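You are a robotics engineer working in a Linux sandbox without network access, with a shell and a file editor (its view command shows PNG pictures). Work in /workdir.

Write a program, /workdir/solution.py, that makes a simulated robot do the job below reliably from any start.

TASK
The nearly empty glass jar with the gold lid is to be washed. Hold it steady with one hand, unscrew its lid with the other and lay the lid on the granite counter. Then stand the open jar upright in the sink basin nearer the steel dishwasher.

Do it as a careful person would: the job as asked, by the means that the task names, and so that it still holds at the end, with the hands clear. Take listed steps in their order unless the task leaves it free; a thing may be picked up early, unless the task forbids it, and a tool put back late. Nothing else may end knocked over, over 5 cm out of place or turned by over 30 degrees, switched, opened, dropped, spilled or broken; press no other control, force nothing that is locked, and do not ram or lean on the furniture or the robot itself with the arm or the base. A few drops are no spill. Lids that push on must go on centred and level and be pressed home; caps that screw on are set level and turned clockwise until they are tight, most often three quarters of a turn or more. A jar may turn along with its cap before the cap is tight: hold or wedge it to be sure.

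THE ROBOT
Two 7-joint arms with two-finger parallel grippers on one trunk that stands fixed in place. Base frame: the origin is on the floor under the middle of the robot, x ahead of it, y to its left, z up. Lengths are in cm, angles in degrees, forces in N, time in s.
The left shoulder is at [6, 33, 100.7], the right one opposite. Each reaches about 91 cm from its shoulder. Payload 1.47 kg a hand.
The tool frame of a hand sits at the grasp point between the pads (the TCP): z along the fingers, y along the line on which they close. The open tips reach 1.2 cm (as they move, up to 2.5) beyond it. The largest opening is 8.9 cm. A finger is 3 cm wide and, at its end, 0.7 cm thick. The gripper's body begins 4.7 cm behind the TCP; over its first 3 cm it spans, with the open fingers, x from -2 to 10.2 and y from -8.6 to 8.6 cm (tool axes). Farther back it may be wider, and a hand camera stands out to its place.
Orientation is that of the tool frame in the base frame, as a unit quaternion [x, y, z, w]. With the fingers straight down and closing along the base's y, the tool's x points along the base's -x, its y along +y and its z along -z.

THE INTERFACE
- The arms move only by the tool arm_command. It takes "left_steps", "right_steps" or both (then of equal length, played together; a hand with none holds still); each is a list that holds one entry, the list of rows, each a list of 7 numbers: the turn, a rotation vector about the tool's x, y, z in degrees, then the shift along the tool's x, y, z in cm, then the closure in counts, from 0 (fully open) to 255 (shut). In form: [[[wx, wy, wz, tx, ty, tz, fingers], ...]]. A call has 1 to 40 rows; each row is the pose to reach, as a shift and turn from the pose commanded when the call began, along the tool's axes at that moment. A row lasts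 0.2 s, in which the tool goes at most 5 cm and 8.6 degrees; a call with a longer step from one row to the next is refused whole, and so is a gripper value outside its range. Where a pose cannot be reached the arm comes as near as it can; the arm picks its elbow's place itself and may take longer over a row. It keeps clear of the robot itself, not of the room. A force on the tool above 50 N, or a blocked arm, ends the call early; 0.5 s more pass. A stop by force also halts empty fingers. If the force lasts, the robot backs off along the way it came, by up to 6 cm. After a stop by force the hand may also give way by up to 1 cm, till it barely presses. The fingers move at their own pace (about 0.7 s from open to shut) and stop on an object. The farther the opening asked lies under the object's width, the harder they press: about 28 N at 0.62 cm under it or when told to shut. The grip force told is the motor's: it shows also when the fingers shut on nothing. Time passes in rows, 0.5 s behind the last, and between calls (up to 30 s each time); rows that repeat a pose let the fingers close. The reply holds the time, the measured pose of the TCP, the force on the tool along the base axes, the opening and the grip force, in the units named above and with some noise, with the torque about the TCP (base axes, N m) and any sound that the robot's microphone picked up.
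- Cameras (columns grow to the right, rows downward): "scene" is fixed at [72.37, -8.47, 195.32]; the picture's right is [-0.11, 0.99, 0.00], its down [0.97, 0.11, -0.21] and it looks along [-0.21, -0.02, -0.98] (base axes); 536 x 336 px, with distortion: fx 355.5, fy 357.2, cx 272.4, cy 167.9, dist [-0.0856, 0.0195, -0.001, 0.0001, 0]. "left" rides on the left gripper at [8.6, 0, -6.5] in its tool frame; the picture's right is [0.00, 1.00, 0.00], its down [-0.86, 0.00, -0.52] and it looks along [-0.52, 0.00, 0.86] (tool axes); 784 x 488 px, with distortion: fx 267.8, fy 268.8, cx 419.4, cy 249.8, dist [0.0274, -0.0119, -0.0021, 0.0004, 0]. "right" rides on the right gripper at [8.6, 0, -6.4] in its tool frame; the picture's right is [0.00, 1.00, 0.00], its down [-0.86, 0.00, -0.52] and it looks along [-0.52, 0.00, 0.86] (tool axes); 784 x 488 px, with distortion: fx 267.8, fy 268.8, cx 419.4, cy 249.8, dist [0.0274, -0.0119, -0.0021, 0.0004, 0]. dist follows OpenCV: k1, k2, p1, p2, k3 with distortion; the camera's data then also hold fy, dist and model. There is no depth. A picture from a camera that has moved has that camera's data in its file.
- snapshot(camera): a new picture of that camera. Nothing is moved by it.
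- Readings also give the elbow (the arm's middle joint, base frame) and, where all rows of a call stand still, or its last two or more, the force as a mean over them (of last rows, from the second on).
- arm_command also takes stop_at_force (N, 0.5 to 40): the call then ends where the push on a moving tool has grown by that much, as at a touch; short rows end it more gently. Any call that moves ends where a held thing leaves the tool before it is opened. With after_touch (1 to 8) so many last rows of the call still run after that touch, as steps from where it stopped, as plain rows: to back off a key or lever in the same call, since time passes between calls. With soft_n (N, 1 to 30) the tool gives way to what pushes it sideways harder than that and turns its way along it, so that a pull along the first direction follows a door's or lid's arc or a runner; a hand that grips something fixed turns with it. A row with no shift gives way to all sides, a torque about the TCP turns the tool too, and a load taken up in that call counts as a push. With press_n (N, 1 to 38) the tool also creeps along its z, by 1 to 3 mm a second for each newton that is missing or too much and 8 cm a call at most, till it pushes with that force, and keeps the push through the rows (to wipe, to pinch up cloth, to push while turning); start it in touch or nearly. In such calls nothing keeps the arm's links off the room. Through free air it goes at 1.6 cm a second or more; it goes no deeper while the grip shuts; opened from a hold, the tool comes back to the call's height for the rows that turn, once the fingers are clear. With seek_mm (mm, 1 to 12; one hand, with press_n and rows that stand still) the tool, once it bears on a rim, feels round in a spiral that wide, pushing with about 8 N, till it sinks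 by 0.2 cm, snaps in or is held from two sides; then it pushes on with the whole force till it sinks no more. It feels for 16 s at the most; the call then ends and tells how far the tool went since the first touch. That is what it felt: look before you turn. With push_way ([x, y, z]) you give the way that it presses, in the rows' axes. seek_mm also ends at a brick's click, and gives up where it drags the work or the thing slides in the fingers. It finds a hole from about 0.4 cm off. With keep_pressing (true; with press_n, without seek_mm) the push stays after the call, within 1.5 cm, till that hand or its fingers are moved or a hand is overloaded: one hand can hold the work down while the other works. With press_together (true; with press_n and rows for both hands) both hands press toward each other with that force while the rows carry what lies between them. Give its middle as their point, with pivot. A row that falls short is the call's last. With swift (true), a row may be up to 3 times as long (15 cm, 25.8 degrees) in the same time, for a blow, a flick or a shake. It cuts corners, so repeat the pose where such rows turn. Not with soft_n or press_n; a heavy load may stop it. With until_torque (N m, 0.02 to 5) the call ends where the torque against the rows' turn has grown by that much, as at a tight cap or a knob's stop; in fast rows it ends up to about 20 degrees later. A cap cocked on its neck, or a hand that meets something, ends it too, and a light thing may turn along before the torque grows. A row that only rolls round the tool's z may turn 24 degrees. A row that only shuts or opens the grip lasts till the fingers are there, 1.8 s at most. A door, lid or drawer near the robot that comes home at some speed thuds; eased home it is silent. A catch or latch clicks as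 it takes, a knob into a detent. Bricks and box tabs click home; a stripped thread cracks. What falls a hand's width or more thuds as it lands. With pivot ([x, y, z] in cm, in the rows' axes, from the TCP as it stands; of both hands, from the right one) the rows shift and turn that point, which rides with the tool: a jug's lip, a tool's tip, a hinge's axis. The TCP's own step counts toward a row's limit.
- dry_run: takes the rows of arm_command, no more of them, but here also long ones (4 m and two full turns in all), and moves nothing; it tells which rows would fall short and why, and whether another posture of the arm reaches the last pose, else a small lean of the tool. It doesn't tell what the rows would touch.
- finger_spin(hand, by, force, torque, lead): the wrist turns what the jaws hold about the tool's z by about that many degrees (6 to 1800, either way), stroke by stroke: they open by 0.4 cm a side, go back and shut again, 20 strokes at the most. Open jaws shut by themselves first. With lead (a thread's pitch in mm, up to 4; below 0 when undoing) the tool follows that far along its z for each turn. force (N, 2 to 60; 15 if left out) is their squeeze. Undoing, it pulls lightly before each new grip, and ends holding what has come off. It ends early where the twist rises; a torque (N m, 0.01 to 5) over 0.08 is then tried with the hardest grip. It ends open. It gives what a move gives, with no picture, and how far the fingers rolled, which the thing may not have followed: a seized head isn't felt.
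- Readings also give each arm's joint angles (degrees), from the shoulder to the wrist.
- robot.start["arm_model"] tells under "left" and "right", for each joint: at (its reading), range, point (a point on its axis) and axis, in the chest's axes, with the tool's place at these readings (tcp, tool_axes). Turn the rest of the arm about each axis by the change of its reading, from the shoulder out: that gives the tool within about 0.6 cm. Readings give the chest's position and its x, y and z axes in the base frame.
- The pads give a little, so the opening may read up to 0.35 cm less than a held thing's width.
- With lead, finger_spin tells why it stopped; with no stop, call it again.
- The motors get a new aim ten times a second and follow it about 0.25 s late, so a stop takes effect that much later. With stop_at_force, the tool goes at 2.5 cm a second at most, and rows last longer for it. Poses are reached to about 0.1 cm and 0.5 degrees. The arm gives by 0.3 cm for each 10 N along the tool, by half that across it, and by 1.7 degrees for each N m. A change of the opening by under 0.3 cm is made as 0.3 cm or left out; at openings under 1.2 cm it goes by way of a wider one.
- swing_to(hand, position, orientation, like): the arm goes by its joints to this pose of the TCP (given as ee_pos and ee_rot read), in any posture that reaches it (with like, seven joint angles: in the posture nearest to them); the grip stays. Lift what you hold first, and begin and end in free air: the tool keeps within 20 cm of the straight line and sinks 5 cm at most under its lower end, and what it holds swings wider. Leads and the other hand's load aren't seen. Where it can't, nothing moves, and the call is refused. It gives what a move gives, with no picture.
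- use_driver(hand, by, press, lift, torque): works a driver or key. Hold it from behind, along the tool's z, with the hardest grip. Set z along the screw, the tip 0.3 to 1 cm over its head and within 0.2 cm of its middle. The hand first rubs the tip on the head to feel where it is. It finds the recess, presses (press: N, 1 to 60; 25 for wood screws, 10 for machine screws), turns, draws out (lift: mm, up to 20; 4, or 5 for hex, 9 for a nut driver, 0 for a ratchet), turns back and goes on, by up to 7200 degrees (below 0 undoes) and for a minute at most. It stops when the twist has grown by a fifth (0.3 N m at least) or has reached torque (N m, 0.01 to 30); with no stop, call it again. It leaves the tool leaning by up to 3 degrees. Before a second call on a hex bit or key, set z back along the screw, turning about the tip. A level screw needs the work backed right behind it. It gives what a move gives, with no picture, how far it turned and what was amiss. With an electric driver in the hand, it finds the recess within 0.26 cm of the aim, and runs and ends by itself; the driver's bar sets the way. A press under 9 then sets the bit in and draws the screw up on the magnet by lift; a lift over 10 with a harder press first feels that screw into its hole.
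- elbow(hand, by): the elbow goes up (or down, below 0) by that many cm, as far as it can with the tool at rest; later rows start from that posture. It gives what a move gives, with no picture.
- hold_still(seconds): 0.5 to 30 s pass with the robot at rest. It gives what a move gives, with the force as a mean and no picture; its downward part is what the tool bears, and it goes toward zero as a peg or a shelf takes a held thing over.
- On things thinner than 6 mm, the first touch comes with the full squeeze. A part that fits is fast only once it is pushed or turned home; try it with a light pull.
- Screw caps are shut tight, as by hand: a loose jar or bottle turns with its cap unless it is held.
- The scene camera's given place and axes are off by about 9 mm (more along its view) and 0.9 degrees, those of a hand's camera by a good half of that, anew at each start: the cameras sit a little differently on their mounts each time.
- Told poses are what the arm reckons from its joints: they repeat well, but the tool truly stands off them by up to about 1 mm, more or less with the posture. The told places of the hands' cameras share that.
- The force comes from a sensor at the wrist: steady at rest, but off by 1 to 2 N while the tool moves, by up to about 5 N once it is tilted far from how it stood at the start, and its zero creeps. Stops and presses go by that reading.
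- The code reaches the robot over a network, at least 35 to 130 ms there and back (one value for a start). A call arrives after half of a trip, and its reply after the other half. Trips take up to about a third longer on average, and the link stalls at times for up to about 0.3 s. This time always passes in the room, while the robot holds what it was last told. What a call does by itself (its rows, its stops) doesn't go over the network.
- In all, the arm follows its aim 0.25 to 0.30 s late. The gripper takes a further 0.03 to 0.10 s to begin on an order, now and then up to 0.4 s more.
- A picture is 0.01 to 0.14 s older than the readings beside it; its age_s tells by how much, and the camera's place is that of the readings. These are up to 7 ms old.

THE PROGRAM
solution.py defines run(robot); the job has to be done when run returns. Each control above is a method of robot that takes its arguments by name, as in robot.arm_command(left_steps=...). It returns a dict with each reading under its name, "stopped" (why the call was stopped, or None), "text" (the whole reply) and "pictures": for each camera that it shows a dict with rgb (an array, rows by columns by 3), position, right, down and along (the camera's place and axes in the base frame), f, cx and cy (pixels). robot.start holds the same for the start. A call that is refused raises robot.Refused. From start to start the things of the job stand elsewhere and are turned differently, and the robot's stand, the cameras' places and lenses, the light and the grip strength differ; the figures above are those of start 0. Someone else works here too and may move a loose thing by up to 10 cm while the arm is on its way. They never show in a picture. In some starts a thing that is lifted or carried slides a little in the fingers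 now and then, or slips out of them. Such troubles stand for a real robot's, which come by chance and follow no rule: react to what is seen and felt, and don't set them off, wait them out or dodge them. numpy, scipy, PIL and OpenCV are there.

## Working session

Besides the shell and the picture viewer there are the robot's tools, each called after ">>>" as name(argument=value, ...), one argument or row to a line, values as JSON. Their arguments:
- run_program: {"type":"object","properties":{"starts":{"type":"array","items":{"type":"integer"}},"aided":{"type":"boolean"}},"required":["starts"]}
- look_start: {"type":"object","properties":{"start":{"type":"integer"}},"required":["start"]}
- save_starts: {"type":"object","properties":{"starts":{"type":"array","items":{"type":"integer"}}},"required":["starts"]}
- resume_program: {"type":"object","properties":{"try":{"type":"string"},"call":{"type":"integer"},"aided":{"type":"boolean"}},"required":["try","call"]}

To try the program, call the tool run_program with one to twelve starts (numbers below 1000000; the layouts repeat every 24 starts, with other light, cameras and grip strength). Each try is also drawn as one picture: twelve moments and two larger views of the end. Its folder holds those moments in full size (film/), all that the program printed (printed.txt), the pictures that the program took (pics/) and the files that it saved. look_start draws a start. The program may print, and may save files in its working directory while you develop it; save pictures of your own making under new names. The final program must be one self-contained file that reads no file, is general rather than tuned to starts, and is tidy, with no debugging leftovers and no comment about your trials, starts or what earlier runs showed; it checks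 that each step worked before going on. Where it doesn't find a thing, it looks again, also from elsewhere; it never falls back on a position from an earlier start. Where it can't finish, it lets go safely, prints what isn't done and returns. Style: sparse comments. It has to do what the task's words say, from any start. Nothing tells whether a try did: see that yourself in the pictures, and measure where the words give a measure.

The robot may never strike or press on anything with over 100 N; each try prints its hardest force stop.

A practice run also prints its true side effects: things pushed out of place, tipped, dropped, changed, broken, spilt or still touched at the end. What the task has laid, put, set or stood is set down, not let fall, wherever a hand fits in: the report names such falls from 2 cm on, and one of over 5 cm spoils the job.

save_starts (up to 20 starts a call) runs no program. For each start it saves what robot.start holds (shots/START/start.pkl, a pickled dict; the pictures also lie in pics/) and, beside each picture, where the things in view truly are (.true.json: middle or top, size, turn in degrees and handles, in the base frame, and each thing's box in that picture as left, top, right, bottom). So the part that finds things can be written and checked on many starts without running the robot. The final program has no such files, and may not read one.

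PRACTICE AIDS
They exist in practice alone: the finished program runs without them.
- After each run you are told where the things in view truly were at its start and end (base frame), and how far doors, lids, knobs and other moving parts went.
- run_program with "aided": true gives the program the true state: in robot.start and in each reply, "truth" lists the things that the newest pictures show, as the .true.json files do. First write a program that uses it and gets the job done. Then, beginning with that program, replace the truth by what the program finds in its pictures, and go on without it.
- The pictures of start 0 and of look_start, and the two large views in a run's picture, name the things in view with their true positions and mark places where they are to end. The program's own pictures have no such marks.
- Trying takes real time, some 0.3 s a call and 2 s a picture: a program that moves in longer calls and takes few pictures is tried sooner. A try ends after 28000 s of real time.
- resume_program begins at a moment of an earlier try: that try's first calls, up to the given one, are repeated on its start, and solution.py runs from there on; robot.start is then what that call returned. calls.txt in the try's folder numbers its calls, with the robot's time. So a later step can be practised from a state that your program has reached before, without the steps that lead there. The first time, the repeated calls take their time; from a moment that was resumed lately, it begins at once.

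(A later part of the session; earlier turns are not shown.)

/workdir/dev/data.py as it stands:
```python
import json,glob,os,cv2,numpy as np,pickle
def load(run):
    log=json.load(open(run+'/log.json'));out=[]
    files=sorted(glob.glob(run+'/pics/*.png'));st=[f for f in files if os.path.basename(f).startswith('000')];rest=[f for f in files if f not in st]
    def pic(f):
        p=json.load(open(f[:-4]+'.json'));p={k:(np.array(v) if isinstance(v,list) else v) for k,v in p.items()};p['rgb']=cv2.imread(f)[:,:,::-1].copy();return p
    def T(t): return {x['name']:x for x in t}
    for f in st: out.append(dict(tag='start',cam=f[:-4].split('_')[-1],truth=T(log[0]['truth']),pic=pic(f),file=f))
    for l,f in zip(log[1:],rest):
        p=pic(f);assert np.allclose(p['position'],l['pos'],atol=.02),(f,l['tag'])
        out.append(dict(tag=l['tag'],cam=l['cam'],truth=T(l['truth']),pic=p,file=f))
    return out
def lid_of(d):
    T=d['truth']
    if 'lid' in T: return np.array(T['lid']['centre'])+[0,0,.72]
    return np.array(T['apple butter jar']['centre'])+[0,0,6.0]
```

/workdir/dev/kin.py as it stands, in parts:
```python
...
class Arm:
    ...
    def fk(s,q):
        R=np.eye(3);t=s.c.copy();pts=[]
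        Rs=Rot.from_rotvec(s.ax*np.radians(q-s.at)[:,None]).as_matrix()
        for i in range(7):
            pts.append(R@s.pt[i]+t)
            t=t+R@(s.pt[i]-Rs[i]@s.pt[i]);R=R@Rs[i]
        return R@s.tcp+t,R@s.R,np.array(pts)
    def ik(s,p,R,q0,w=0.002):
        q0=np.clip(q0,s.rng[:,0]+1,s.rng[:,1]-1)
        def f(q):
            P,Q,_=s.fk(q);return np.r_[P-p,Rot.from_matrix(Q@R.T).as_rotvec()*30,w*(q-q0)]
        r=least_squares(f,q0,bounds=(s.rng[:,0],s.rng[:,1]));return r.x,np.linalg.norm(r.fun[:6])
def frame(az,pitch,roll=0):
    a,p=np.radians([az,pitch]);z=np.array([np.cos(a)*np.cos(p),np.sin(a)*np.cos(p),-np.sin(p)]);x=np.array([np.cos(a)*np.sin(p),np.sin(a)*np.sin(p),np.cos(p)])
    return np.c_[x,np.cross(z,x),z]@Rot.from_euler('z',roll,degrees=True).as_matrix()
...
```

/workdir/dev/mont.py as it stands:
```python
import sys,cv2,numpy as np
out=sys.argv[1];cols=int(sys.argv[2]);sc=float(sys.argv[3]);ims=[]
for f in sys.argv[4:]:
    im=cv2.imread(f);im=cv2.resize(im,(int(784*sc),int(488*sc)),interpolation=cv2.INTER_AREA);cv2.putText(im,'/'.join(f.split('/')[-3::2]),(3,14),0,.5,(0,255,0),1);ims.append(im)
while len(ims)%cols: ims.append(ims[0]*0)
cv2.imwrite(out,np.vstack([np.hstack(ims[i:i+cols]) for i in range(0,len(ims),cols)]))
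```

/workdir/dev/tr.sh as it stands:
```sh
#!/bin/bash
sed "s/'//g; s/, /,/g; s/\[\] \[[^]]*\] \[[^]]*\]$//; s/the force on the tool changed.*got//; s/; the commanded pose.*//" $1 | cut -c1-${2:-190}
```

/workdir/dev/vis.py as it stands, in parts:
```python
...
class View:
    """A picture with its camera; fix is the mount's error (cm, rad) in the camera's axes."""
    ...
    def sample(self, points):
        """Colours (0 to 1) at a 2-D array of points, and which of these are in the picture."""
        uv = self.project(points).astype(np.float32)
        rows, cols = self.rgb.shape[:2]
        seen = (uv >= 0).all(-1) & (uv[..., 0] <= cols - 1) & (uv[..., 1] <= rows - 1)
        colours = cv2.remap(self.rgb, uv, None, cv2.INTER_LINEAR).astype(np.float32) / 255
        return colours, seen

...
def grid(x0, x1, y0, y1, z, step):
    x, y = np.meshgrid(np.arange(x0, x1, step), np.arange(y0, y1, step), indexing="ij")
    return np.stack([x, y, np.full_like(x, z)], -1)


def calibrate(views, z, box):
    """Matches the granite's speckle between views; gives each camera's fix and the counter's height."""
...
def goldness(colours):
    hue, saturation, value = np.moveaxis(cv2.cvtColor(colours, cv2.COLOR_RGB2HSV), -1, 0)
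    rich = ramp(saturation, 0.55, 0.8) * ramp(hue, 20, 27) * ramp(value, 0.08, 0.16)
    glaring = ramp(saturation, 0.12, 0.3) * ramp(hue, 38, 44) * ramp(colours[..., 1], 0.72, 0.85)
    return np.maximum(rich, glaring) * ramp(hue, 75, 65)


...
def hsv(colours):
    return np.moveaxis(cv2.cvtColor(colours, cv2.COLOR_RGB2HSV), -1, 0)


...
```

>>> run_program(
  starts=[24,25,26,27,28,29,30,31,32,33,34,35],
  aided=true,
)

```text
start 24: the program ran to its end; ended at 11 s after 8 calls; force stops 0; side effects: none; picture: runs/014_start24/film.png
truly, at the start (base frame, cm): apple butter jar middle [61.0, -26.4, 97.1], turned 103.0 degrees; disposer sink top [81.7, 7.5, 74.5], turned 0.0 degrees; lid middle [61.0, -26.4, 102.4], turned 103.0 degrees
truly, at the end (base frame, cm): apple butter jar middle [61.0, -26.4, 97.1], turned 103.0 degrees; disposer sink top [81.7, 7.5, 74.5], turned 0.0 degrees; lid middle [61.0, -26.4, 102.4], turned 103.0 degrees; yellow rag middle [72.4, 27.4, 91.5], its own corners [[64.3, 24.6, 88.4], [79.8, 24.4, 88.1], [80.4, 30.3, 89.6], [64.8, 30.6, 89.4]], 47% lying open; loofah scrubber middle [84.0, 27.6, 93.8]
[50.5, -12.2, -23.2, 114.9, 15.6, 34.3, -29.0] [-12.0, -38.2, 18.1, 144.4, 14.4, 17.7, -3.4]

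start 25: the program ran to its end; ended at 11 s after 8 calls; force stops 0; side effects: none; picture: runs/014_start25/film.png
truly, at the start (base frame, cm): apple butter jar middle [68.9, -22.5, 97.1], turned -96.0 degrees; disposer sink top [81.7, 12.5, 74.5], turned 0.0 degrees; lid middle [68.9, -22.5, 102.4], turned -97.0 degrees
truly, at the end (base frame, cm): apple butter jar middle [68.9, -22.5, 97.1], turned -96.0 degrees; disposer sink top [81.7, 12.5, 74.5], turned 0.0 degrees; lid middle [68.9, -22.5, 102.4], turned -97.0 degrees; yellow rag middle [72.4, 32.4, 91.5], its own corners [[64.3, 29.6, 88.4], [79.8, 29.4, 88.1], [80.4, 35.3, 89.6], [64.8, 35.6, 89.4]], 47% lying open; loofah scrubber middle [84.0, 32.6, 93.8]
[50.3, -12.2, -23.1, 115.1, 15.6, 34.0, -28.8] [-12.1, -38.2, 18.1, 144.2, 14.4, 18.0, -3.0]

start 26: the program ran to its end; ended at 14 s after 8 calls; force stops 0; side effects: none; picture: runs/014_start26/film.png
truly, at the start (base frame, cm): apple butter jar middle [72.5, -35.4, 97.1], turned -46.0 degrees; disposer sink top [81.7, 12.5, 74.5], turned 0.0 degrees
truly, at the end (base frame, cm): apple butter jar middle [72.5, -35.4, 97.1], turned -46.0 degrees; disposer sink top [81.7, 12.5, 74.5], turned 0.0 degrees; lid middle [72.5, -35.4, 102.4], turned -46.0 degrees; yellow rag middle [72.4, 32.4, 91.5], its own corners [[64.3, 29.6, 88.4], [79.8, 29.4, 88.1], [80.4, 35.3, 89.6], [64.8, 35.6, 89.4]], 47% lying open
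[48.8, -12.1, -21.7, 115.0, 16.0, 34.2, -29.0] [-16.6, -39.2, 22.4, 143.9, 22.1, 18.8, -9.0]

start 27: the program ran to its end; ended at 11 s after 8 calls; force stops 0; side effects: none; picture: runs/014_start27/film.png
truly, at the start (base frame, cm): apple butter jar middle [69.9, -35.9, 97.1], turned 38.0 degrees; disposer sink top [81.7, 12.5, 74.5], turned 0.0 degrees
truly, at the end (base frame, cm): apple butter jar middle [69.9, -35.9, 97.1], turned 38.0 degrees; disposer sink top [81.7, 12.5, 74.5], turned 0.0 degrees; lid middle [69.9, -35.9, 102.4], turned 38.0 degrees; yellow rag middle [72.4, 32.4, 91.5], its own corners [[64.3, 29.6, 88.4], [79.8, 29.4, 88.1], [80.4, 35.3, 89.6], [64.8, 35.6, 89.4]], 47% lying open
[48.7, -12.1, -21.5, 115.1, 16.0, 34.0, -29.1] [-12.4, -38.2, 18.5, 144.1, 14.9, 18.2, -3.8]

start 28: the program ran to its end; ended at 11 s after 8 calls; force stops 0; side effects: none; picture: runs/014_start28/film.png
truly, at the start (base frame, cm): apple butter jar middle [67.5, -25.0, 97.1], turned 40.0 degrees; disposer sink top [81.7, 12.5, 74.5], turned 0.0 degrees; lid middle [67.5, -25.0, 102.4], turned 40.0 degrees
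truly, at the end (base frame, cm): apple butter jar middle [67.5, -25.0, 97.1], turned 40.0 degrees; disposer sink top [81.7, 12.5, 74.5], turned 0.0 degrees; lid middle [67.5, -25.0, 102.4], turned 40.0 degrees; yellow rag middle [72.4, 32.4, 91.5], its own corners [[64.3, 29.6, 88.4], [79.8, 29.4, 88.1], [80.4, 35.3, 89.6], [64.8, 35.6, 89.4]], 47% lying open
[50.1, -12.2, -22.8, 115.2, 15.9, 33.7, -29.1] [-11.9, -38.2, 18.0, 144.3, 14.5, 17.9, -3.5]

start 29: the program ran to its end; ended at 14 s after 8 calls; force stops 0; side effects: none; picture: runs/014_start29/film.png
truly, at the start (base frame, cm): apple butter jar middle [65.4, -27.8, 97.1], turned -168.0 degrees; disposer sink top [81.7, 17.5, 74.5], turned 0.0 degrees; dishwasher cycle button middle [51.4, -65.5, 82.9], slid to -0.0 (shut 0.0, open 0.2); dishwasher start button middle [51.4, -71.0, 82.9], slid to -0.0 (shut 0.0, open 0.2)
truly, at the end (base frame, cm): apple butter jar middle [65.4, -27.8, 97.1], turned -168.0 degrees; disposer sink top [81.7, 17.5, 74.5], turned 0.0 degrees; lid middle [65.4, -27.8, 102.4], turned -168.0 degrees; yellow rag middle [72.4, 37.4, 91.5], its own corners [[64.3, 34.6, 88.4], [79.8, 34.4, 88.1], [80.4, 40.3, 89.6], [64.8, 40.6, 89.4]], 47% lying open
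truly, parts that move: dishwasher cycle button slides from 0 (shut) to 2 (open) mm: -0 at the start, -0 to -0 on the way, -0 at the end; dishwasher start button slides from 0 (shut) to 2 (open) mm: -0 at the start, -0 to -0 on the way, -0 at the end
[50.6, -12.1, -23.3, 114.9, 15.6, 34.2, -28.9] [-12.1, -38.1, 18.1, 144.1, 15.1, 18.2, -3.9]

start 30: the program ran to its end; ended at 12 s after 8 calls; force stops 0; side effects: none; picture: runs/014_start30/film.png
truly, at the start (base frame, cm): apple butter jar middle [74.6, -31.9, 97.1], turned -66.0 degrees; disposer sink top [81.7, 12.5, 74.5], turned 0.0 degrees
truly, at the end (base frame, cm): apple butter jar middle [74.6, -31.9, 97.1], turned -66.0 degrees; disposer sink top [81.7, 12.5, 74.5], turned 0.0 degrees; lid middle [74.6, -31.9, 102.4], turned -66.0 degrees; yellow rag middle [72.4, 32.4, 91.5], its own corners [[64.3, 29.6, 88.4], [79.8, 29.4, 88.1], [80.4, 35.3, 89.6], [64.8, 35.6, 89.4]], 47% lying open
[49.9, -12.0, -22.8, 114.8, 16.3, 34.4, -29.5] [-12.2, -38.2, 18.4, 144.4, 15.0, 17.6, -3.7]

start 31: the program ran to its end; ended at 11 s after 8 calls; force stops 0; side effects: none; picture: runs/014_start31/film.png
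truly, at the start (base frame, cm): apple butter jar middle [60.7, -21.9, 97.1], turned 42.0 degrees; disposer sink top [81.7, 17.5, 74.5], turned 0.0 degrees; lid middle [60.7, -21.9, 102.4], turned 42.0 degrees
truly, at the end (base frame, cm): apple butter jar middle [60.7, -21.9, 97.1], turned 42.0 degrees; disposer sink top [81.7, 17.5, 74.5], turned 0.0 degrees; lid middle [60.7, -21.9, 102.4], turned 42.0 degrees; yellow rag middle [72.4, 37.4, 91.5], its own corners [[64.3, 34.6, 88.4], [79.8, 34.4, 88.1], [80.4, 40.3, 89.6], [64.8, 40.6, 89.4]], 47% lying open
[50.1, -12.0, -22.9, 114.7, 15.4, 34.4, -28.4] [-11.8, -38.3, 17.9, 144.5, 14.5, 17.8, -3.5]

start 32: the program ran to its end; ended at 13 s after 8 calls; force stops 0; side effects: none; picture: runs/014_start32/film.png
truly, at the start (base frame, cm): apple butter jar middle [69.9, -38.4, 97.1], turned -121.0 degrees; disposer sink top [81.7, 17.5, 74.5], turned 0.0 degrees; dishwasher cycle button middle [51.4, -65.5, 82.9], slid to -0.0 (shut 0.0, open 0.2); dishwasher start button middle [51.4, -71.0, 82.9], slid to -0.0 (shut 0.0, open 0.2)
truly, at the end (base frame, cm): apple butter jar middle [69.9, -38.4, 97.1], turned -121.0 degrees; disposer sink top [81.7, 17.5, 74.5], turned 0.0 degrees; lid middle [69.9, -38.4, 102.4], turned -121.0 degrees; yellow rag middle [72.4, 37.4, 91.5], its own corners [[64.3, 34.6, 88.4], [79.8, 34.4, 88.1], [80.4, 40.3, 89.6], [64.8, 40.6, 89.4]], 47% lying open
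truly, parts that move: dishwasher cycle button slides from 0 (shut) to 2 (open) mm: -0 at the start, -0 to -0 on the way, -0 at the end; dishwasher start button slides from 0 (shut) to 2 (open) mm: -0 at the start, -0 to -0 on the way, -0 at the end
[50.6, -12.3, -23.3, 115.2, 15.3, 33.8, -28.6] [-15.5, -39.0, 21.3, 144.1, 21.3, 18.6, -8.6]

start 33: the program ran to its end; ended at 11 s after 8 calls; force stops 0; side effects: none; picture: runs/014_start33/film.png
truly, at the start (base frame, cm): apple butter jar middle [70.6, -20.9, 97.1], turned -27.0 degrees; disposer sink top [81.7, 12.5, 74.5], turned 0.0 degrees; lid middle [70.6, -20.9, 102.4], turned -27.0 degrees
truly, at the end (base frame, cm): apple butter jar middle [70.6, -20.9, 97.1], turned -27.0 degrees; disposer sink top [81.7, 12.5, 74.5], turned 0.0 degrees; lid middle [70.6, -20.9, 102.4], turned -27.0 degrees; yellow rag middle [72.4, 32.4, 91.5], its own corners [[64.3, 29.6, 88.4], [79.8, 29.4, 88.1], [80.4, 35.3, 89.6], [64.8, 35.6, 89.4]], 47% lying open
[50.6, -12.2, -23.3, 115.2, 15.8, 33.9, -28.9] [-12.0, -38.2, 18.1, 144.3, 15.2, 17.8, -4.2]

start 34: the program ran to its end; ended at 14 s after 8 calls; force stops 0; side effects: none; picture: runs/014_start34/film.png
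truly, at the start (base frame, cm): apple butter jar middle [72.3, -24.7, 97.1], turned 22.0 degrees; disposer sink top [81.7, 17.5, 74.5], turned 0.0 degrees; dishwasher cycle button middle [51.4, -65.5, 82.9], slid to -0.0 (shut 0.0, open 0.2); dishwasher start button middle [51.4, -71.0, 82.9], slid to -0.0 (shut 0.0, open 0.2)
truly, at the end (base frame, cm): apple butter jar middle [72.3, -24.7, 97.1], turned 22.0 degrees; disposer sink top [81.7, 17.5, 74.5], turned 0.0 degrees; lid middle [72.3, -24.7, 102.4], turned 22.0 degrees; yellow rag middle [72.4, 37.4, 91.5], its own corners [[64.3, 34.6, 88.4], [79.8, 34.4, 88.1], [80.4, 40.3, 89.6], [64.8, 40.6, 89.4]], 47% lying open
truly, parts that move: dishwasher cycle button slides from 0 (shut) to 2 (open) mm: -0 at the start, -0 to -0 on the way, -0 at the end; dishwasher start button slides from 0 (shut) to 2 (open) mm: -0 at the start, -0 to -0 on the way, -0 at the end
[50.2, -12.1, -23.0, 114.9, 15.8, 34.1, -28.9] [-16.2, -39.0, 21.9, 143.7, 21.4, 19.0, -8.4]

start 35: the program ran to its end; ended at 11 s after 8 calls; force stops 0; side effects: none; picture: runs/014_start35/film.png
truly, at the start (base frame, cm): apple butter jar middle [82.5, -14.0, 97.1], turned -159.0 degrees; disposer sink top [81.7, 17.5, 74.5], turned 0.0 degrees
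truly, at the end (base frame, cm): apple butter jar middle [82.5, -14.0, 97.1], turned -159.0 degrees; disposer sink top [81.7, 17.5, 74.5], turned 0.0 degrees; lid middle [82.5, -14.0, 102.4], turned -159.0 degrees; yellow rag middle [72.4, 37.4, 91.5], its own corners [[64.3, 34.6, 88.4], [79.8, 34.4, 88.1], [80.4, 40.3, 89.6], [64.8, 40.6, 89.4]], 47% lying open
[49.4, -12.2, -22.2, 115.1, 15.9, 34.1, -29.0] [-12.2, -38.3, 18.3, 144.3, 15.2, 18.0, -4.1]
```

```bash
cd /workdir; python3 dev/mont.py dev/m.png 4 0.6 $(for s in 24 29 32 35; do ls runs/014_start$s/pics/*.png | grep -v 000_; done)
```

```text
(no output)
```

View /workdir/dev/m.png

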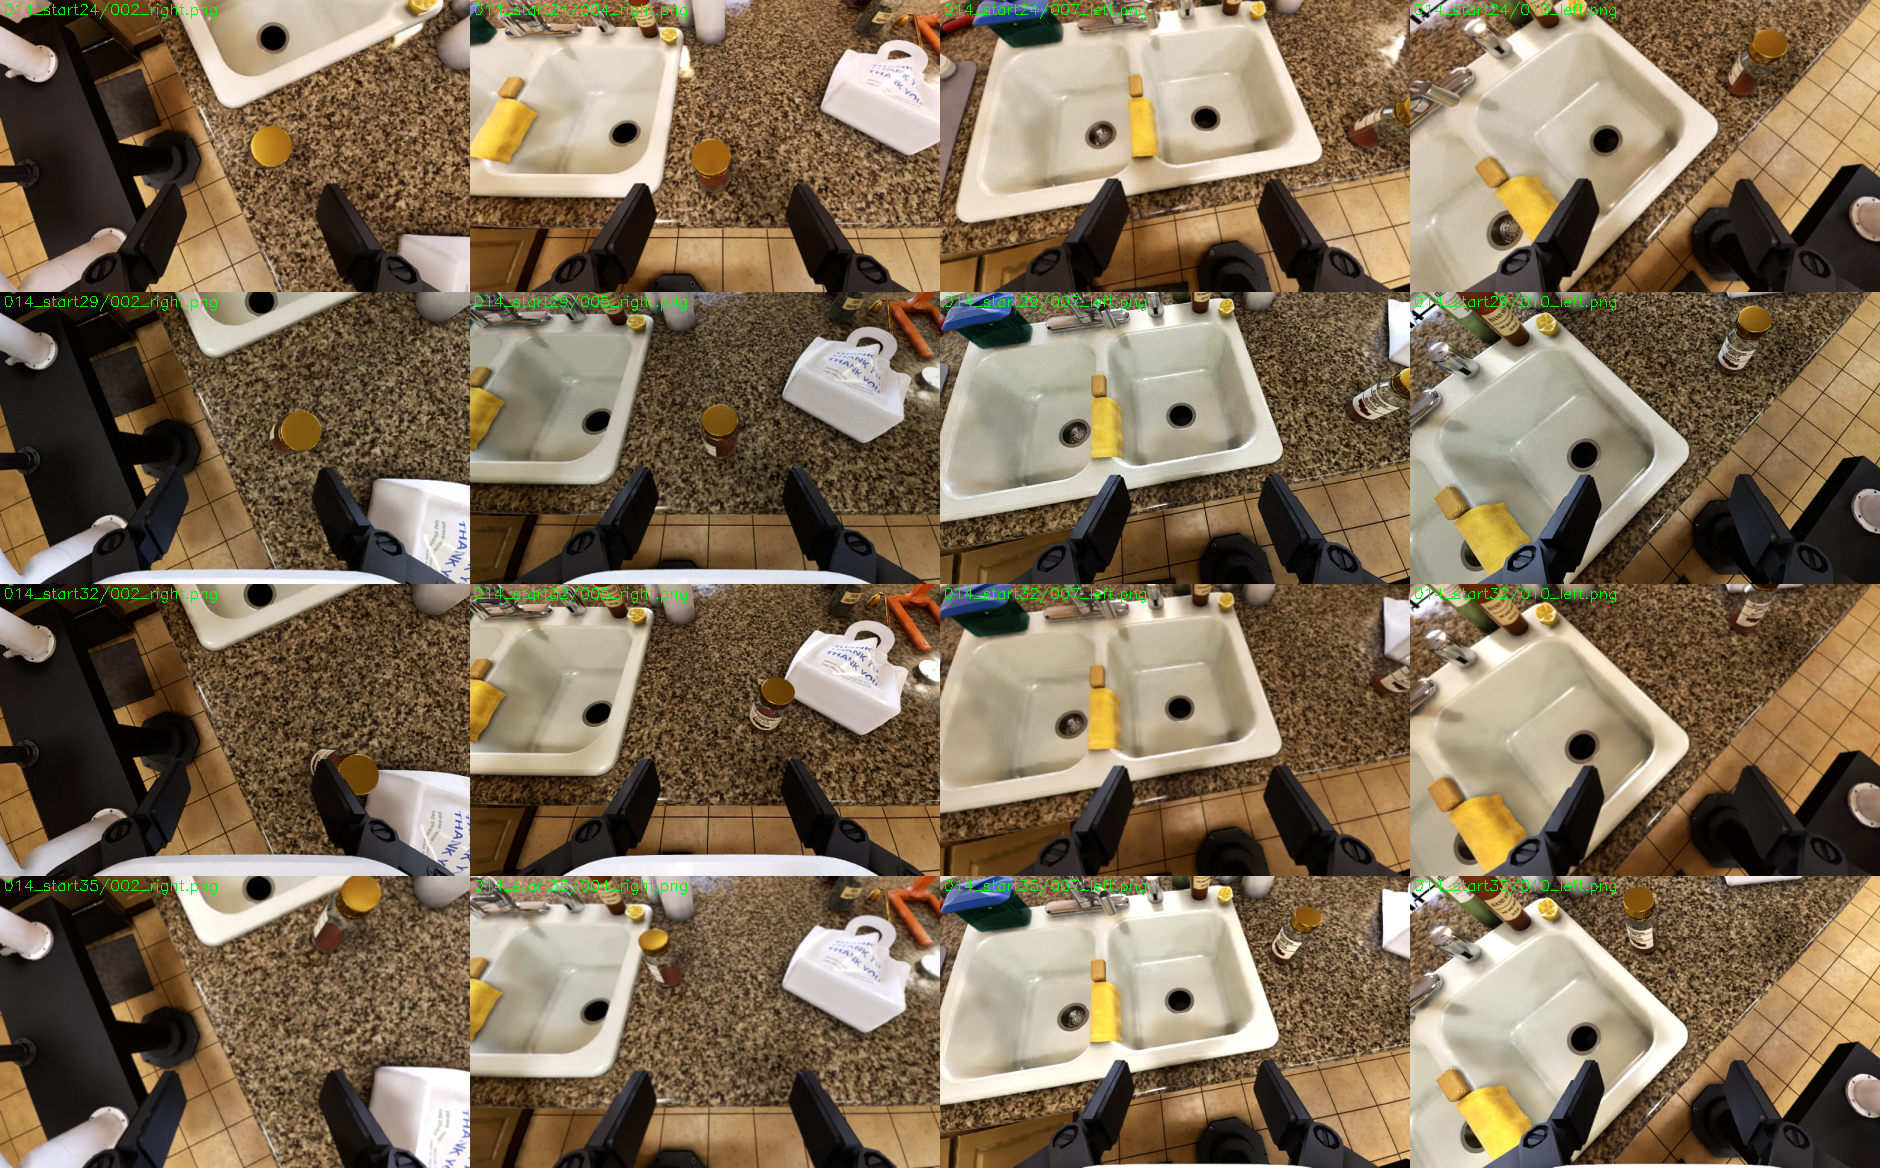

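```bash
cd /workdir; cat > dev/t3.py <<'E'
import sys,pickle;sys.path.insert(0,'dev')
from vis import *
rows=[]
for s in range(24):
    S=pickle.load(open(f'shots/{s}/start.pkl','rb'));row=[]
    z,y=np.meshgrid(np.arange(90,10,-1.),np.arange(100,-110,-1.),indexing='ij');pl=np.stack([z*0+53,y,z],-1)
    for c in('left','right'):
        v=View(c,S['pictures'][c]);im,seen=v.sample(pl);row.append(im)
        h,sat,val=hsv(im);row.append(np.dstack([sat]*3))
    rows.append(np.hstack(row))
rows=[np.hstack(rows[i:i+2]) for i in range(0,24,2)]
cv2.imwrite('dev/m.png',(np.vstack(rows)[:,:,::-1]*255).astype('u1'))
E
python3 dev/t3.py
```

```text
(no output)
```

View /workdir/dev/m.png

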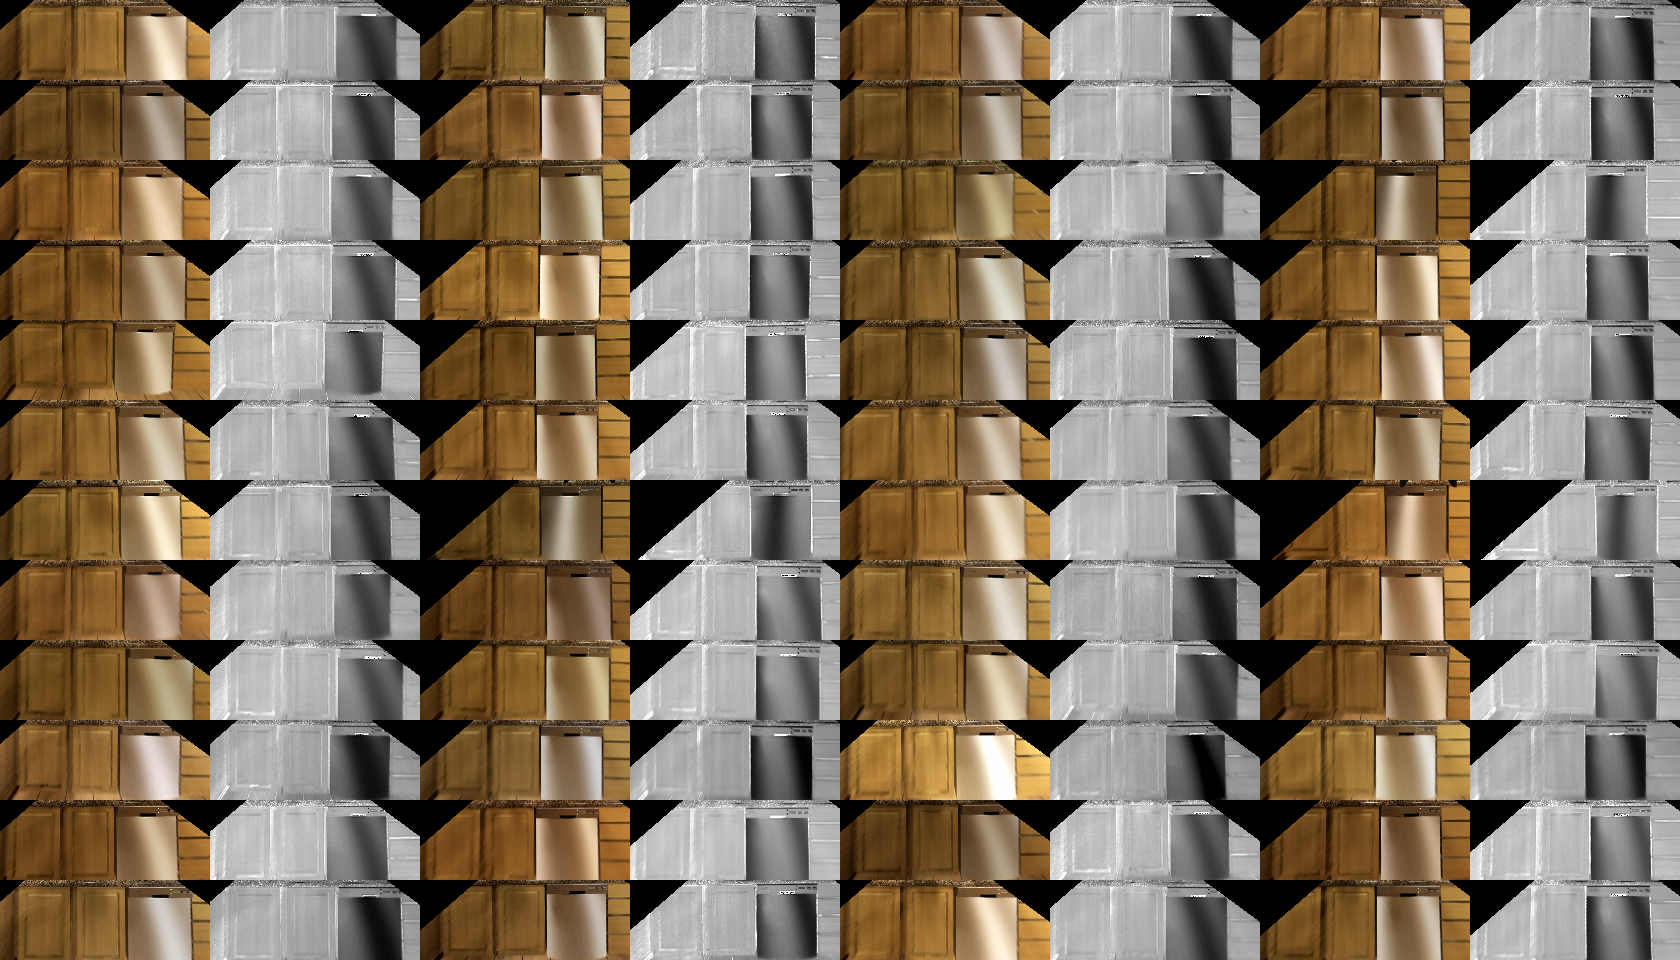

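```bash
cd /workdir; cat > dev/t4.py <<'E'
import sys,time;sys.path.insert(0,'dev')
from data import *;from vis import *
rows=[]
for run in ['runs/012_start1','runs/012_start12','runs/012_start5','runs/013_start6','runs/013_start3','runs/013_start7','runs/013_start9']:
    D=load(run);G=lambda tag,cam,i=0:[d for d in D if d['tag']==tag and d['cam']==cam][i]
    fix,z,n=calibrate([View(c,G(t_,c)['pic']) for t_,c in [('start','right'),('B','right'),('A','right'),('start','left'),('L1','left')]],90.0,(52,100,-62,-6))
    row=[]
    for t_,c,i in [('watch','right',-1),('top','left',0),('end','left',0)]:
        d=G(t_,c,i);v=View(c,d['pic'],fix[c]);j=np.array(d['truth']['apple butter jar']['centre'])
        for h in (10,1):
            pl=grid(j[0]-6,j[0]+6,j[1]-6,j[1]+6,j[2]-5.65+h,.06)[:200,:200];im=v.sample(pl)[0].copy()
            g=np.dstack([goldness(im)]*3)
            cv2.circle(im,(100,100),int(3.05/.06),(0,1,0),1);row.append(im)
            if h==10: row.append(g)
    rows.append(np.hstack(row))
cv2.imwrite('dev/m.png',(np.vstack(rows)[:,:,::-1]*255).astype('u1'))
E
python3 dev/t4.py
```

```text
(no output)
```

View /workdir/dev/m.png

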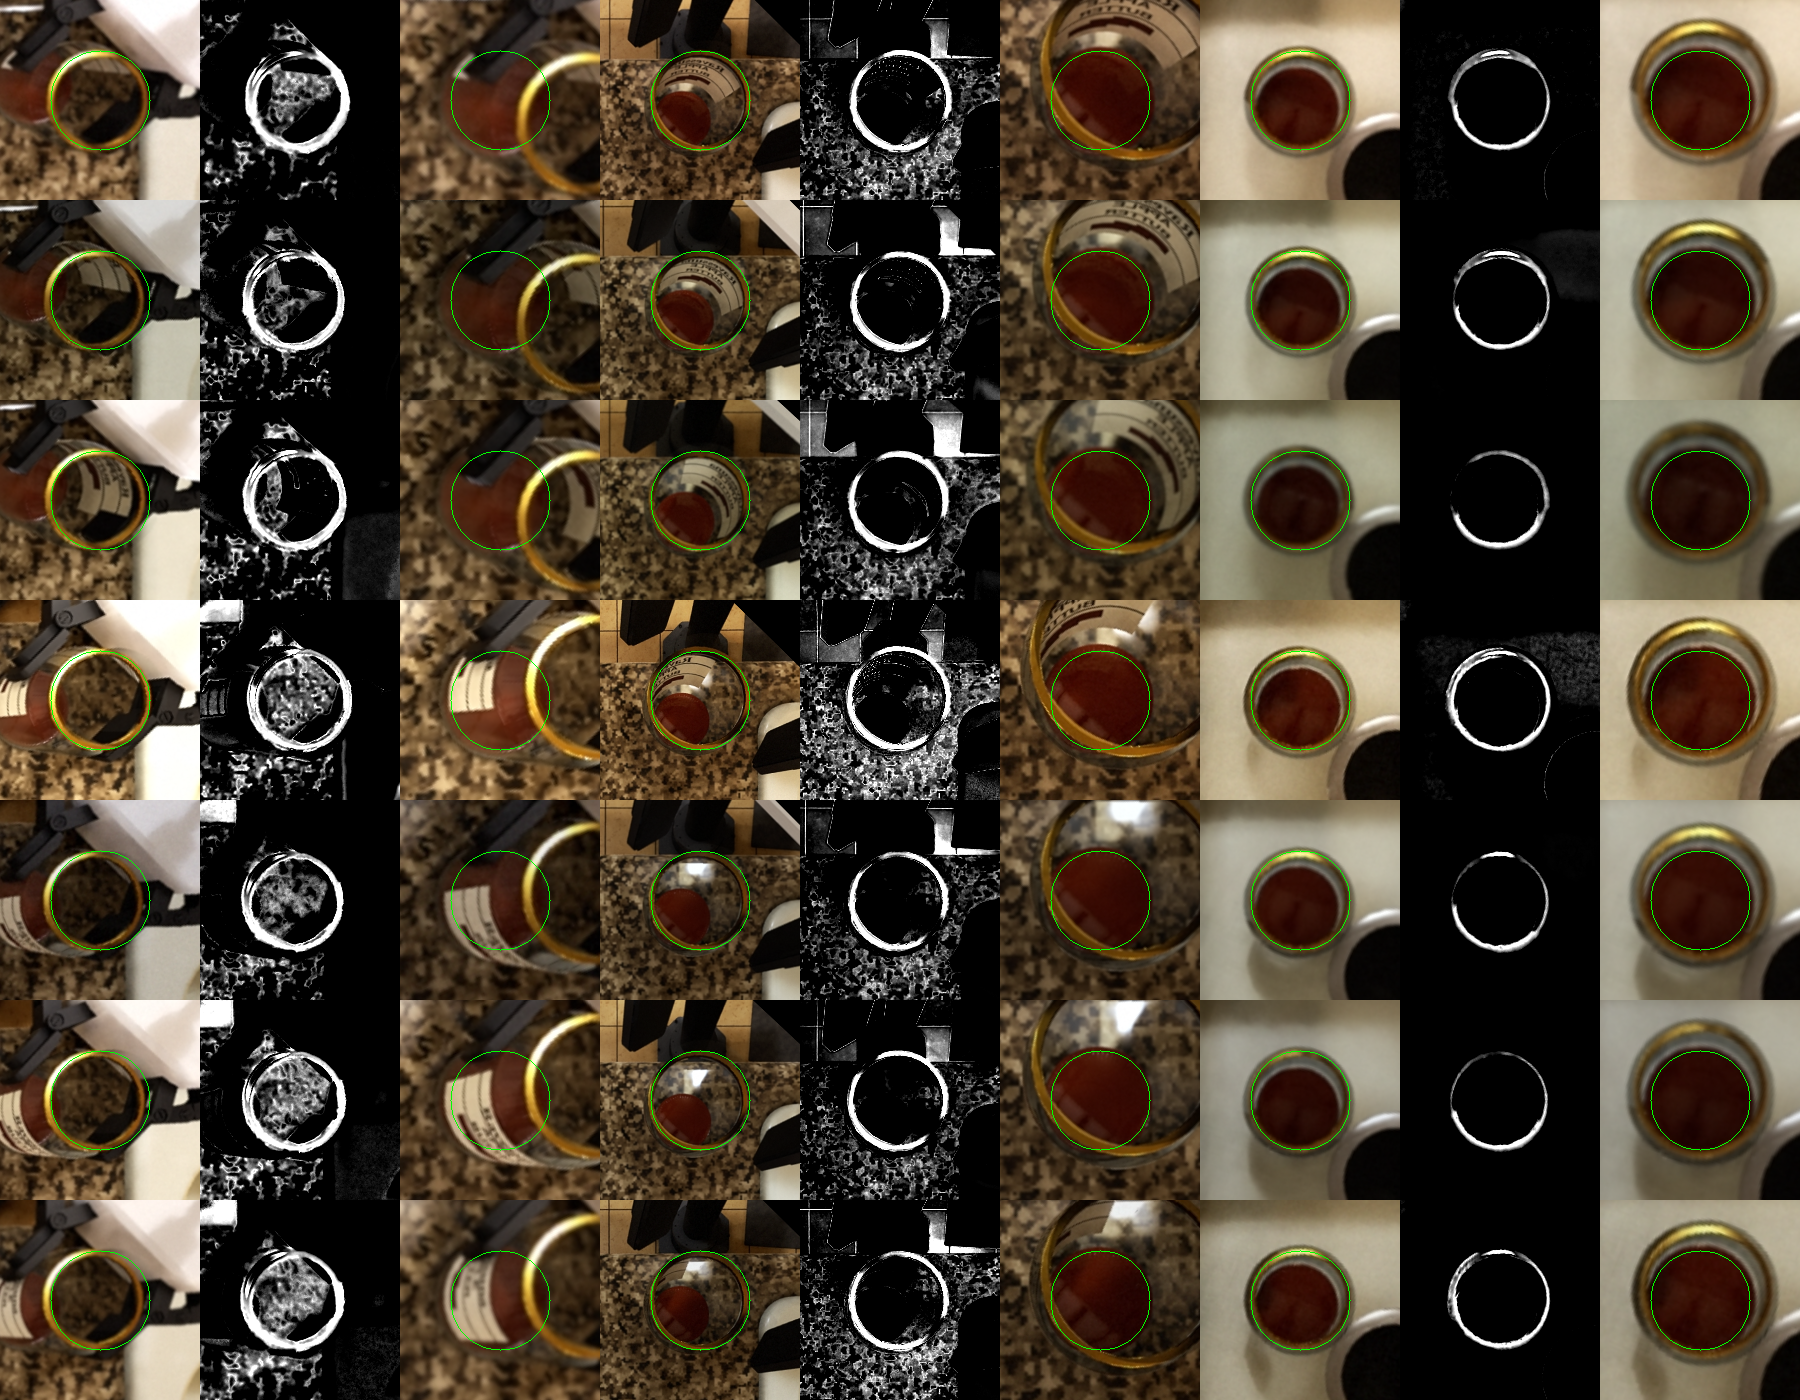

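```bash
cd /workdir; for r in 013_start8 013_start11 012_start11 013_start4; do echo == $r; cat runs/$r/printed.txt | tail -3; dev/tr.sh runs/$r/trace.txt 260 | tail -9; done; ls runs/013_start8/pics | tail; tail -22 runs/013_start8/calls.txt | cut -c1-200
```

```text
== 013_start8
 l 99.9 [57.77,-13.82,102.49] F [-0.4,0.9,0.7] Mz -0.04 8.88 0.1 [(jar,[58.5,-14.5,97.1],0),(lid,[64.6,-28.4,92.2],0)]  
 l 101.8 [58.24,-14.32,99.51] F [-0.7,1.0,0.7] Mz -0.03 8.88 0.0 [(jar,[58.5,-14.5,97.1],0),(lid,[64.6,-28.4,92.2],0)]  
grip l 103.3 [58.25,-14.31,99.52] F [-0.5,1.1,0.7] Mz -0.03 7.04 27.9 [(jar,[58.5,-14.5,97.1],0),(lid,[64.6,-28.4,92.2],0)]  
jar l 104.7 [58.27,-14.36,103.47] F [-0.4,1.1,-1.6] Mz -0.05 6.96 25.3 [(jar,[58.5,-14.6,101.1],0),(lid,[64.6,-28.4,92.2],0)]  
jar l 108.1 [75.51,9.61,103.34] F [-0.1,0.7,1.0] Mz -0.04 5.64 27.7 [(jar,[77.0,8.3,97.1],11),(lid,[64.6,-28.4,92.2],0)]  
jar l 110.6 [75.74,9.27,86.79] F [-1.2,-0.3,11.7] Mz -0.07 5.6 27.8 [(jar,[77.1,8.0,80.5],9),(lid,[64.6,-28.4,92.2],0)]  
jar l 111.9 [75.8,9.21,86.78] F [-0.9,0.7,1.5] Mz -0.06 5.6 26.9 [(jar,[77.1,8.0,80.5],9),(lid,[64.6,-28.4,92.2],0)] stopped in row 3 (left hand): the force on the tool changed by as much as was asked
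grip l 113.2 [75.8,9.22,86.78] F [-0.1,0.9,1.0] Mz -0.06 8.84 0.0 [(jar,[77.1,7.1,80.1],0),(lid,[64.6,-28.4,92.2],0)]  
up l 115.0 [73.86,9.88,103.44] F [-0.1,0.8,1.0] Mz -0.06 8.84 0.0 [(jar,[77.1,7.1,80.1],0),(lid,[64.6,-28.4,92.2],0)]  
== 013_start11
SLIP 107.3
grip l 98.5 [58.3,-14.25,98.0] F [0.1,-0.5,-0.1] Mz 0.06 8.87 0.1 [(jar,[58.7,-14.6,97.1],0),(lid,[64.5,-28.7,92.2],0)]  
 l 100.0 [57.53,-13.61,100.46] F [0.1,-0.3,-0.1] Mz 0.05 8.87 0.1 [(jar,[58.7,-14.6,97.1],0),(lid,[64.5,-28.7,92.2],0)]  
 l 102.2 [57.93,-13.87,102.54] F [-0.1,-0.3,-0.2] Mz 0.02 8.87 0.0 [(jar,[58.7,-14.6,97.1],0),(lid,[64.5,-28.7,92.2],0)]  
 l 104.1 [58.5,-14.43,99.44] F [-0.2,-0.5,0.1] Mz 0.04 8.87 0.0 [(jar,[58.7,-14.6,97.1],0),(lid,[64.5,-28.7,92.2],0)]  
grip l 105.9 [58.46,-14.41,99.49] F [-0.1,-0.2,-0.1] Mz 0.02 7.07 27.9 [(jar,[58.7,-14.6,97.1],0),(lid,[64.5,-28.7,92.2],0)]  
jar l 107.3 [58.43,-14.34,103.52] F [0.0,-0.1,0.7] Mz 0.02 5.6 27.9 [(jar,[58.6,-14.5,97.2],0),(lid,[64.5,-28.7,92.2],0)] stopped in row 3 (left hand): the held thing left the tool
still l 109.0 [58.42,-14.33,103.52] F [0.0,-0.2,0.1] Mz 0.02 5.6 27.7 [(jar,[58.6,-14.5,97.2],0),(lid,[64.5,-28.7,92.2],0)]  
grip l 110.2 [58.42,-14.33,103.51] F [-0.1,-0.5,0.0] Mz 0.02 8.87 0.1 [(jar,[58.6,-14.5,97.1],0),(lid,[64.5,-28.7,92.2],0)]  
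up l 111.2 [56.51,-13.69,103.46] F [-0.1,-0.2,-0.1] Mz 0.02 8.87 0.0 [(jar,[58.6,-14.5,97.1],0),(lid,[64.5,-28.7,92.2],0)]  
== 012_start11
still l 84.8 [63.01, -20.54, 103.38] F [-0.2, -0.5, -0.1] Mz 0.04 0.0 22.5 [('jar', [62.9, -22.2, 95.1], 90), ('lid', [63.3, -27.4, 95.1], 90)]  []
grip l 86.2 [63.01, -20.54, 103.38] F [-0.2, -0.5, 0.0] Mz 0.04 8.87 0.0 [('jar', [62.9, -22.2, 95.1], 90), ('lid', [63.3, -27.4, 95.1], 90)]  []
up l 87.2 [61.13, -19.92, 103.51] F [-0.4, -0.3, -0.3] Mz 0.03 8.87 0.0 [('jar', [62.9, -22.2, 95.1], 90), ('lid', [63.3, -27.4, 95.1], 90)]  []
== 013_start4
SLIP 60.2
SLIP 74.7
grip l 66.1 [57.84,-20.42,98.77] F [0.5,1.4,0.3] Mz -0.2 8.88 0.1 [(jar,[57.3,-19.8,97.7],20),(lid,[58.7,-21.0,102.8],20)]  
 l 67.5 [57.32,-19.63,101.25] F [0.2,1.6,1.3] Mz -0.18 8.88 0.0 [(jar,[56.1,-18.6,97.3],3),(lid,[56.3,-18.7,102.7],3)]  
 l 69.7 [57.87,-18.86,102.48] F [0.9,0.6,-0.5] Mz -0.08 8.88 0.1 [(jar,[55.8,-18.4,97.1],0),(lid,[55.8,-18.4,102.6],0)]  
 l 71.5 [58.25,-19.46,100.13] F [-1.3,1.6,6.6] Mz -0.13 8.88 0.0 [(jar,[55.8,-18.4,97.2],0),(lid,[55.9,-18.5,102.6],0)]  
grip l 73.2 [58.24,-19.52,100.15] F [-0.2,-0.6,6.3] Mz -0.02 6.64 27.4 [(jar,[56.6,-17.8,97.1],0),(lid,[56.6,-17.8,102.6],0)]  
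jar l 74.7 [58.39,-19.38,103.61] F [0.5,-0.2,1.6] Mz -0.07 5.59 27.7 [(jar,[56.5,-17.6,97.2],2),(lid,[56.6,-17.5,102.6],2)] stopped in row 3 (left hand): the held thing left the tool
still l 76.3 [58.35,-19.4,103.6] F [0.8,0.3,0.0] Mz -0.08 5.59 27.6 [(jar,[56.5,-17.6,97.2],2),(lid,[56.5,-17.5,102.6],2)]  
grip l 77.5 [58.35,-19.4,103.6] F [0.9,0.6,-0.5] Mz -0.08 8.83 0.0 [(jar,[56.4,-17.8,97.1],0),(lid,[56.4,-17.8,102.6],0)]  
up l 78.5 [56.53,-18.57,103.54] F [0.9,0.7,-0.4] Mz -0.08 8.83 0.0 [(jar,[56.4,-17.8,97.1],0),(lid,[56.4,-17.8,102.6],0)]  
086_left.json
086_left.png
089_left.json
089_left.png
091_left.json
091_left.png
093_left.json
093_left.png
097_left.json
097_left.png
57 93.0 s arm_command
58 93.1 s snapshot
59 95.1 s arm_command
60 95.2 s snapshot
61 96.2 s arm_command
62 97.7 s arm_command
63 99.9 s arm_command
64 100.0 s snapshot
65 101.8 s arm_command
66 103.3 s arm_command
67 103.4 s snapshot
68 104.7 s arm_command
69 104.8 s snapshot
70 108.1 s arm_command
71 108.2 s snapshot
72 110.6 s arm_command
73 110.7 s snapshot
74 111.9 s arm_command
75 112.0 s snapshot
76 113.2 s arm_command
77 115.0 s arm_command
78 115.1 s snapshotsed: can't read runs/012_start11/trace.txt: No such file or directory
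```

```bash
cd /workdir; cat > dev/reach.py <<'E'
import sys;sys.path.insert(0,'dev')
from kin import *
np.set_printoptions(precision=1,suppress=True,linewidth=200)
A=Arm('right');L=Arm('left')
for pit in (28,20,12,5):
    for d in np.arange(82,95,.5):
        q,e=A.ik(np.array([6+d,-33,101.]),frame(0,pit),np.array([0,40,0,60,0,0,0.]))
        if e>.1: break
    print(pit,d,q)
for pit in (28,12):
  for p in [(58.5,-14.5),(58.5,-24.5),(56,-35)]:
    az=np.degrees(np.arctan2(p[1]+33,p[0]-6));q,e=A.ik(np.array([*p,99.5]),frame(az,pit),np.array([0,20,0,120,0,0,0.]));print(pit,p,e,q,A.fk(q)[2][3])
for h in (8,11,14,17,22):
  for pit in (62,55):
    for d in np.arange(70,95,.5):
        q,e=L.ik(np.array([6+d,33,91.5+h]),frame(0,pit),np.array([0,40,0,60,0,0,0.]))
        if e>.1: break
    print('left h',h,pit,d)
print(A.rng)
E
python3 dev/reach.py; grep -h "stopped" runs/013_start*/trace.txt | sed 's/.*stopped in/stopped in/' | cut -c1-120 | sed 's/row [0-9]*/row/' | sort | uniq -c
```

```text
28 90.5 [-0.  75.3  0.  23.  -0.  19.5 -0. ]
20 91.0 [-0.  78.4  0.  23.1 -0.   8.5 -0. ]
12 91.0 [-0.  81.5  0.  23.  -0.  -2.4 -0. ]
5 90.5 [ -0.   84.2   0.1  23.   -0.  -11.9  -0.1]
28 (58.5, -14.5) 0.0006271210189990651 [  9.9   1.7   9.7 147.5   0.6 -31.2  -0.6] [ 11.8 -31.1 129.8]
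28 (58.5, -24.5) 0.0006391679864544693 [  4.5  -2.4   4.5 152.5  -0.5 -32.1   0.5] [ 10.  -32.3 130.2]
28 (56, -35) 0.0006875001081844744 [ -1.2  -8.   -1.  158.6   0.3 -32.7  -0.3] [  7.1 -33.1 130.4]
12 (58.5, -14.5) 0.0009789853801257327 [ 10.9  14.9   9.2 148.3   1.  -61.   -2.7] [ 18.2 -29.8 127.7]
12 (58.5, -24.5) 0.0010139135215641113 [  5.   11.8   4.5 153.2   0.4 -63.1  -1. ] [ 17.1 -31.6 128.3]
12 (56, -35) 0.0010801941174589365 [ -1.2   8.1  -1.2 159.4  -0.1 -65.5   0.2] [ 15.3 -33.3 129. ]
left h 8 62 81.5
left h 8 55 84.0
left h 11 62 80.5
left h 11 55 83.0
left h 14 62 79.5
left h 14 55 82.5
left h 17 62 78.0
left h 17 55 81.0
left h 22 62 75.5
left h 22 55 79.0
[[-175.  175.]
 [-116.  118.]
 [-175.  175.]
 [  -3.  181.]
 [-175.  175.]
 [ -95.  178.]
 [-175.  175.]]
      1 stopped in row (left hand): the force on the tool changed by as much as was asked; the commanded pose now l [] [21.9,
      1 stopped in row (left hand): the force on the tool changed by as much as was asked; the commanded pose now l [] [22.9,
      1 stopped in row (left hand): the force on the tool changed by as much as was asked; the commanded pose now l [] [24.9,
      1 stopped in row (left hand): the force on the tool changed by as much as was asked; the commanded pose now l [] [25.0,
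      1 stopped in row (left hand): the force on the tool changed by as much as was asked; the commanded pose now l [] [25.4,
      1 stopped in row (left hand): the force on the tool changed by as much as was asked; the commanded pose now li [] [22.6,
      1 stopped in row (left hand): the force on the tool passed its limit at 50 N (the readings are from after the  [] [39.0,
      1 stopped in row (left hand): the held thing left the tool; the commanded pose is now the measured one [] [42.0, 25.4, 0
      1 stopped in row (left hand): the held thing left the tool; the commanded pose is now the measured one [] [44.3, 34.0, 1
      1 stopped in row (right hand): the force on the tool changed by as much as was asked; the commanded pose now l [] [-10.3
      1 stopped in row (right hand): the force on the tool changed by as much as was asked; the commanded pose now l [] [-137.
      1 stopped in row (right hand): the force on the tool changed by as much as was asked; the commanded pose now l [] [-18.6
      1 stopped in row (right hand): the force on the tool changed by as much as was asked; the commanded pose now l [] [-21.8
      1 stopped in row (right hand): the force on the tool changed by as much as was asked; the commanded pose now l [] [-23.9
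      1 stopped in row (right hand): the force on the tool changed by as much as was asked; the commanded pose now l [] [-24.0
      1 stopped in row (right hand): the force on the tool changed by as much as was asked; the commanded pose now l [] [-27.7
      1 stopped in row (right hand): the force on the tool changed by as much as was asked; the commanded pose now l [] [-33.0
      1 stopped in row (right hand): the force on the tool changed by as much as was asked; the commanded pose now l [] [-83.6
      1 stopped in row (right hand): the force on the tool changed by as much as was asked; the commanded pose now l [] [29.7,
      1 stopped in row (right hand): the force on the tool changed by as much as was asked; the commanded pose now l [] [31.2,
      1 stopped in row (right hand): the force on the tool changed by as much as was asked; the commanded pose now l [] [32.9,
      1 stopped in row (right hand): the force on the tool changed by as much as was asked; the commanded pose now l [] [33.8,
      1 stopped in row (right hand): the force on the tool changed by as much as was asked; the commanded pose now l [] [35.1,
      1 stopped in row (right hand): the force on the tool changed by as much as was asked; the commanded pose now l [] [37.2,
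```

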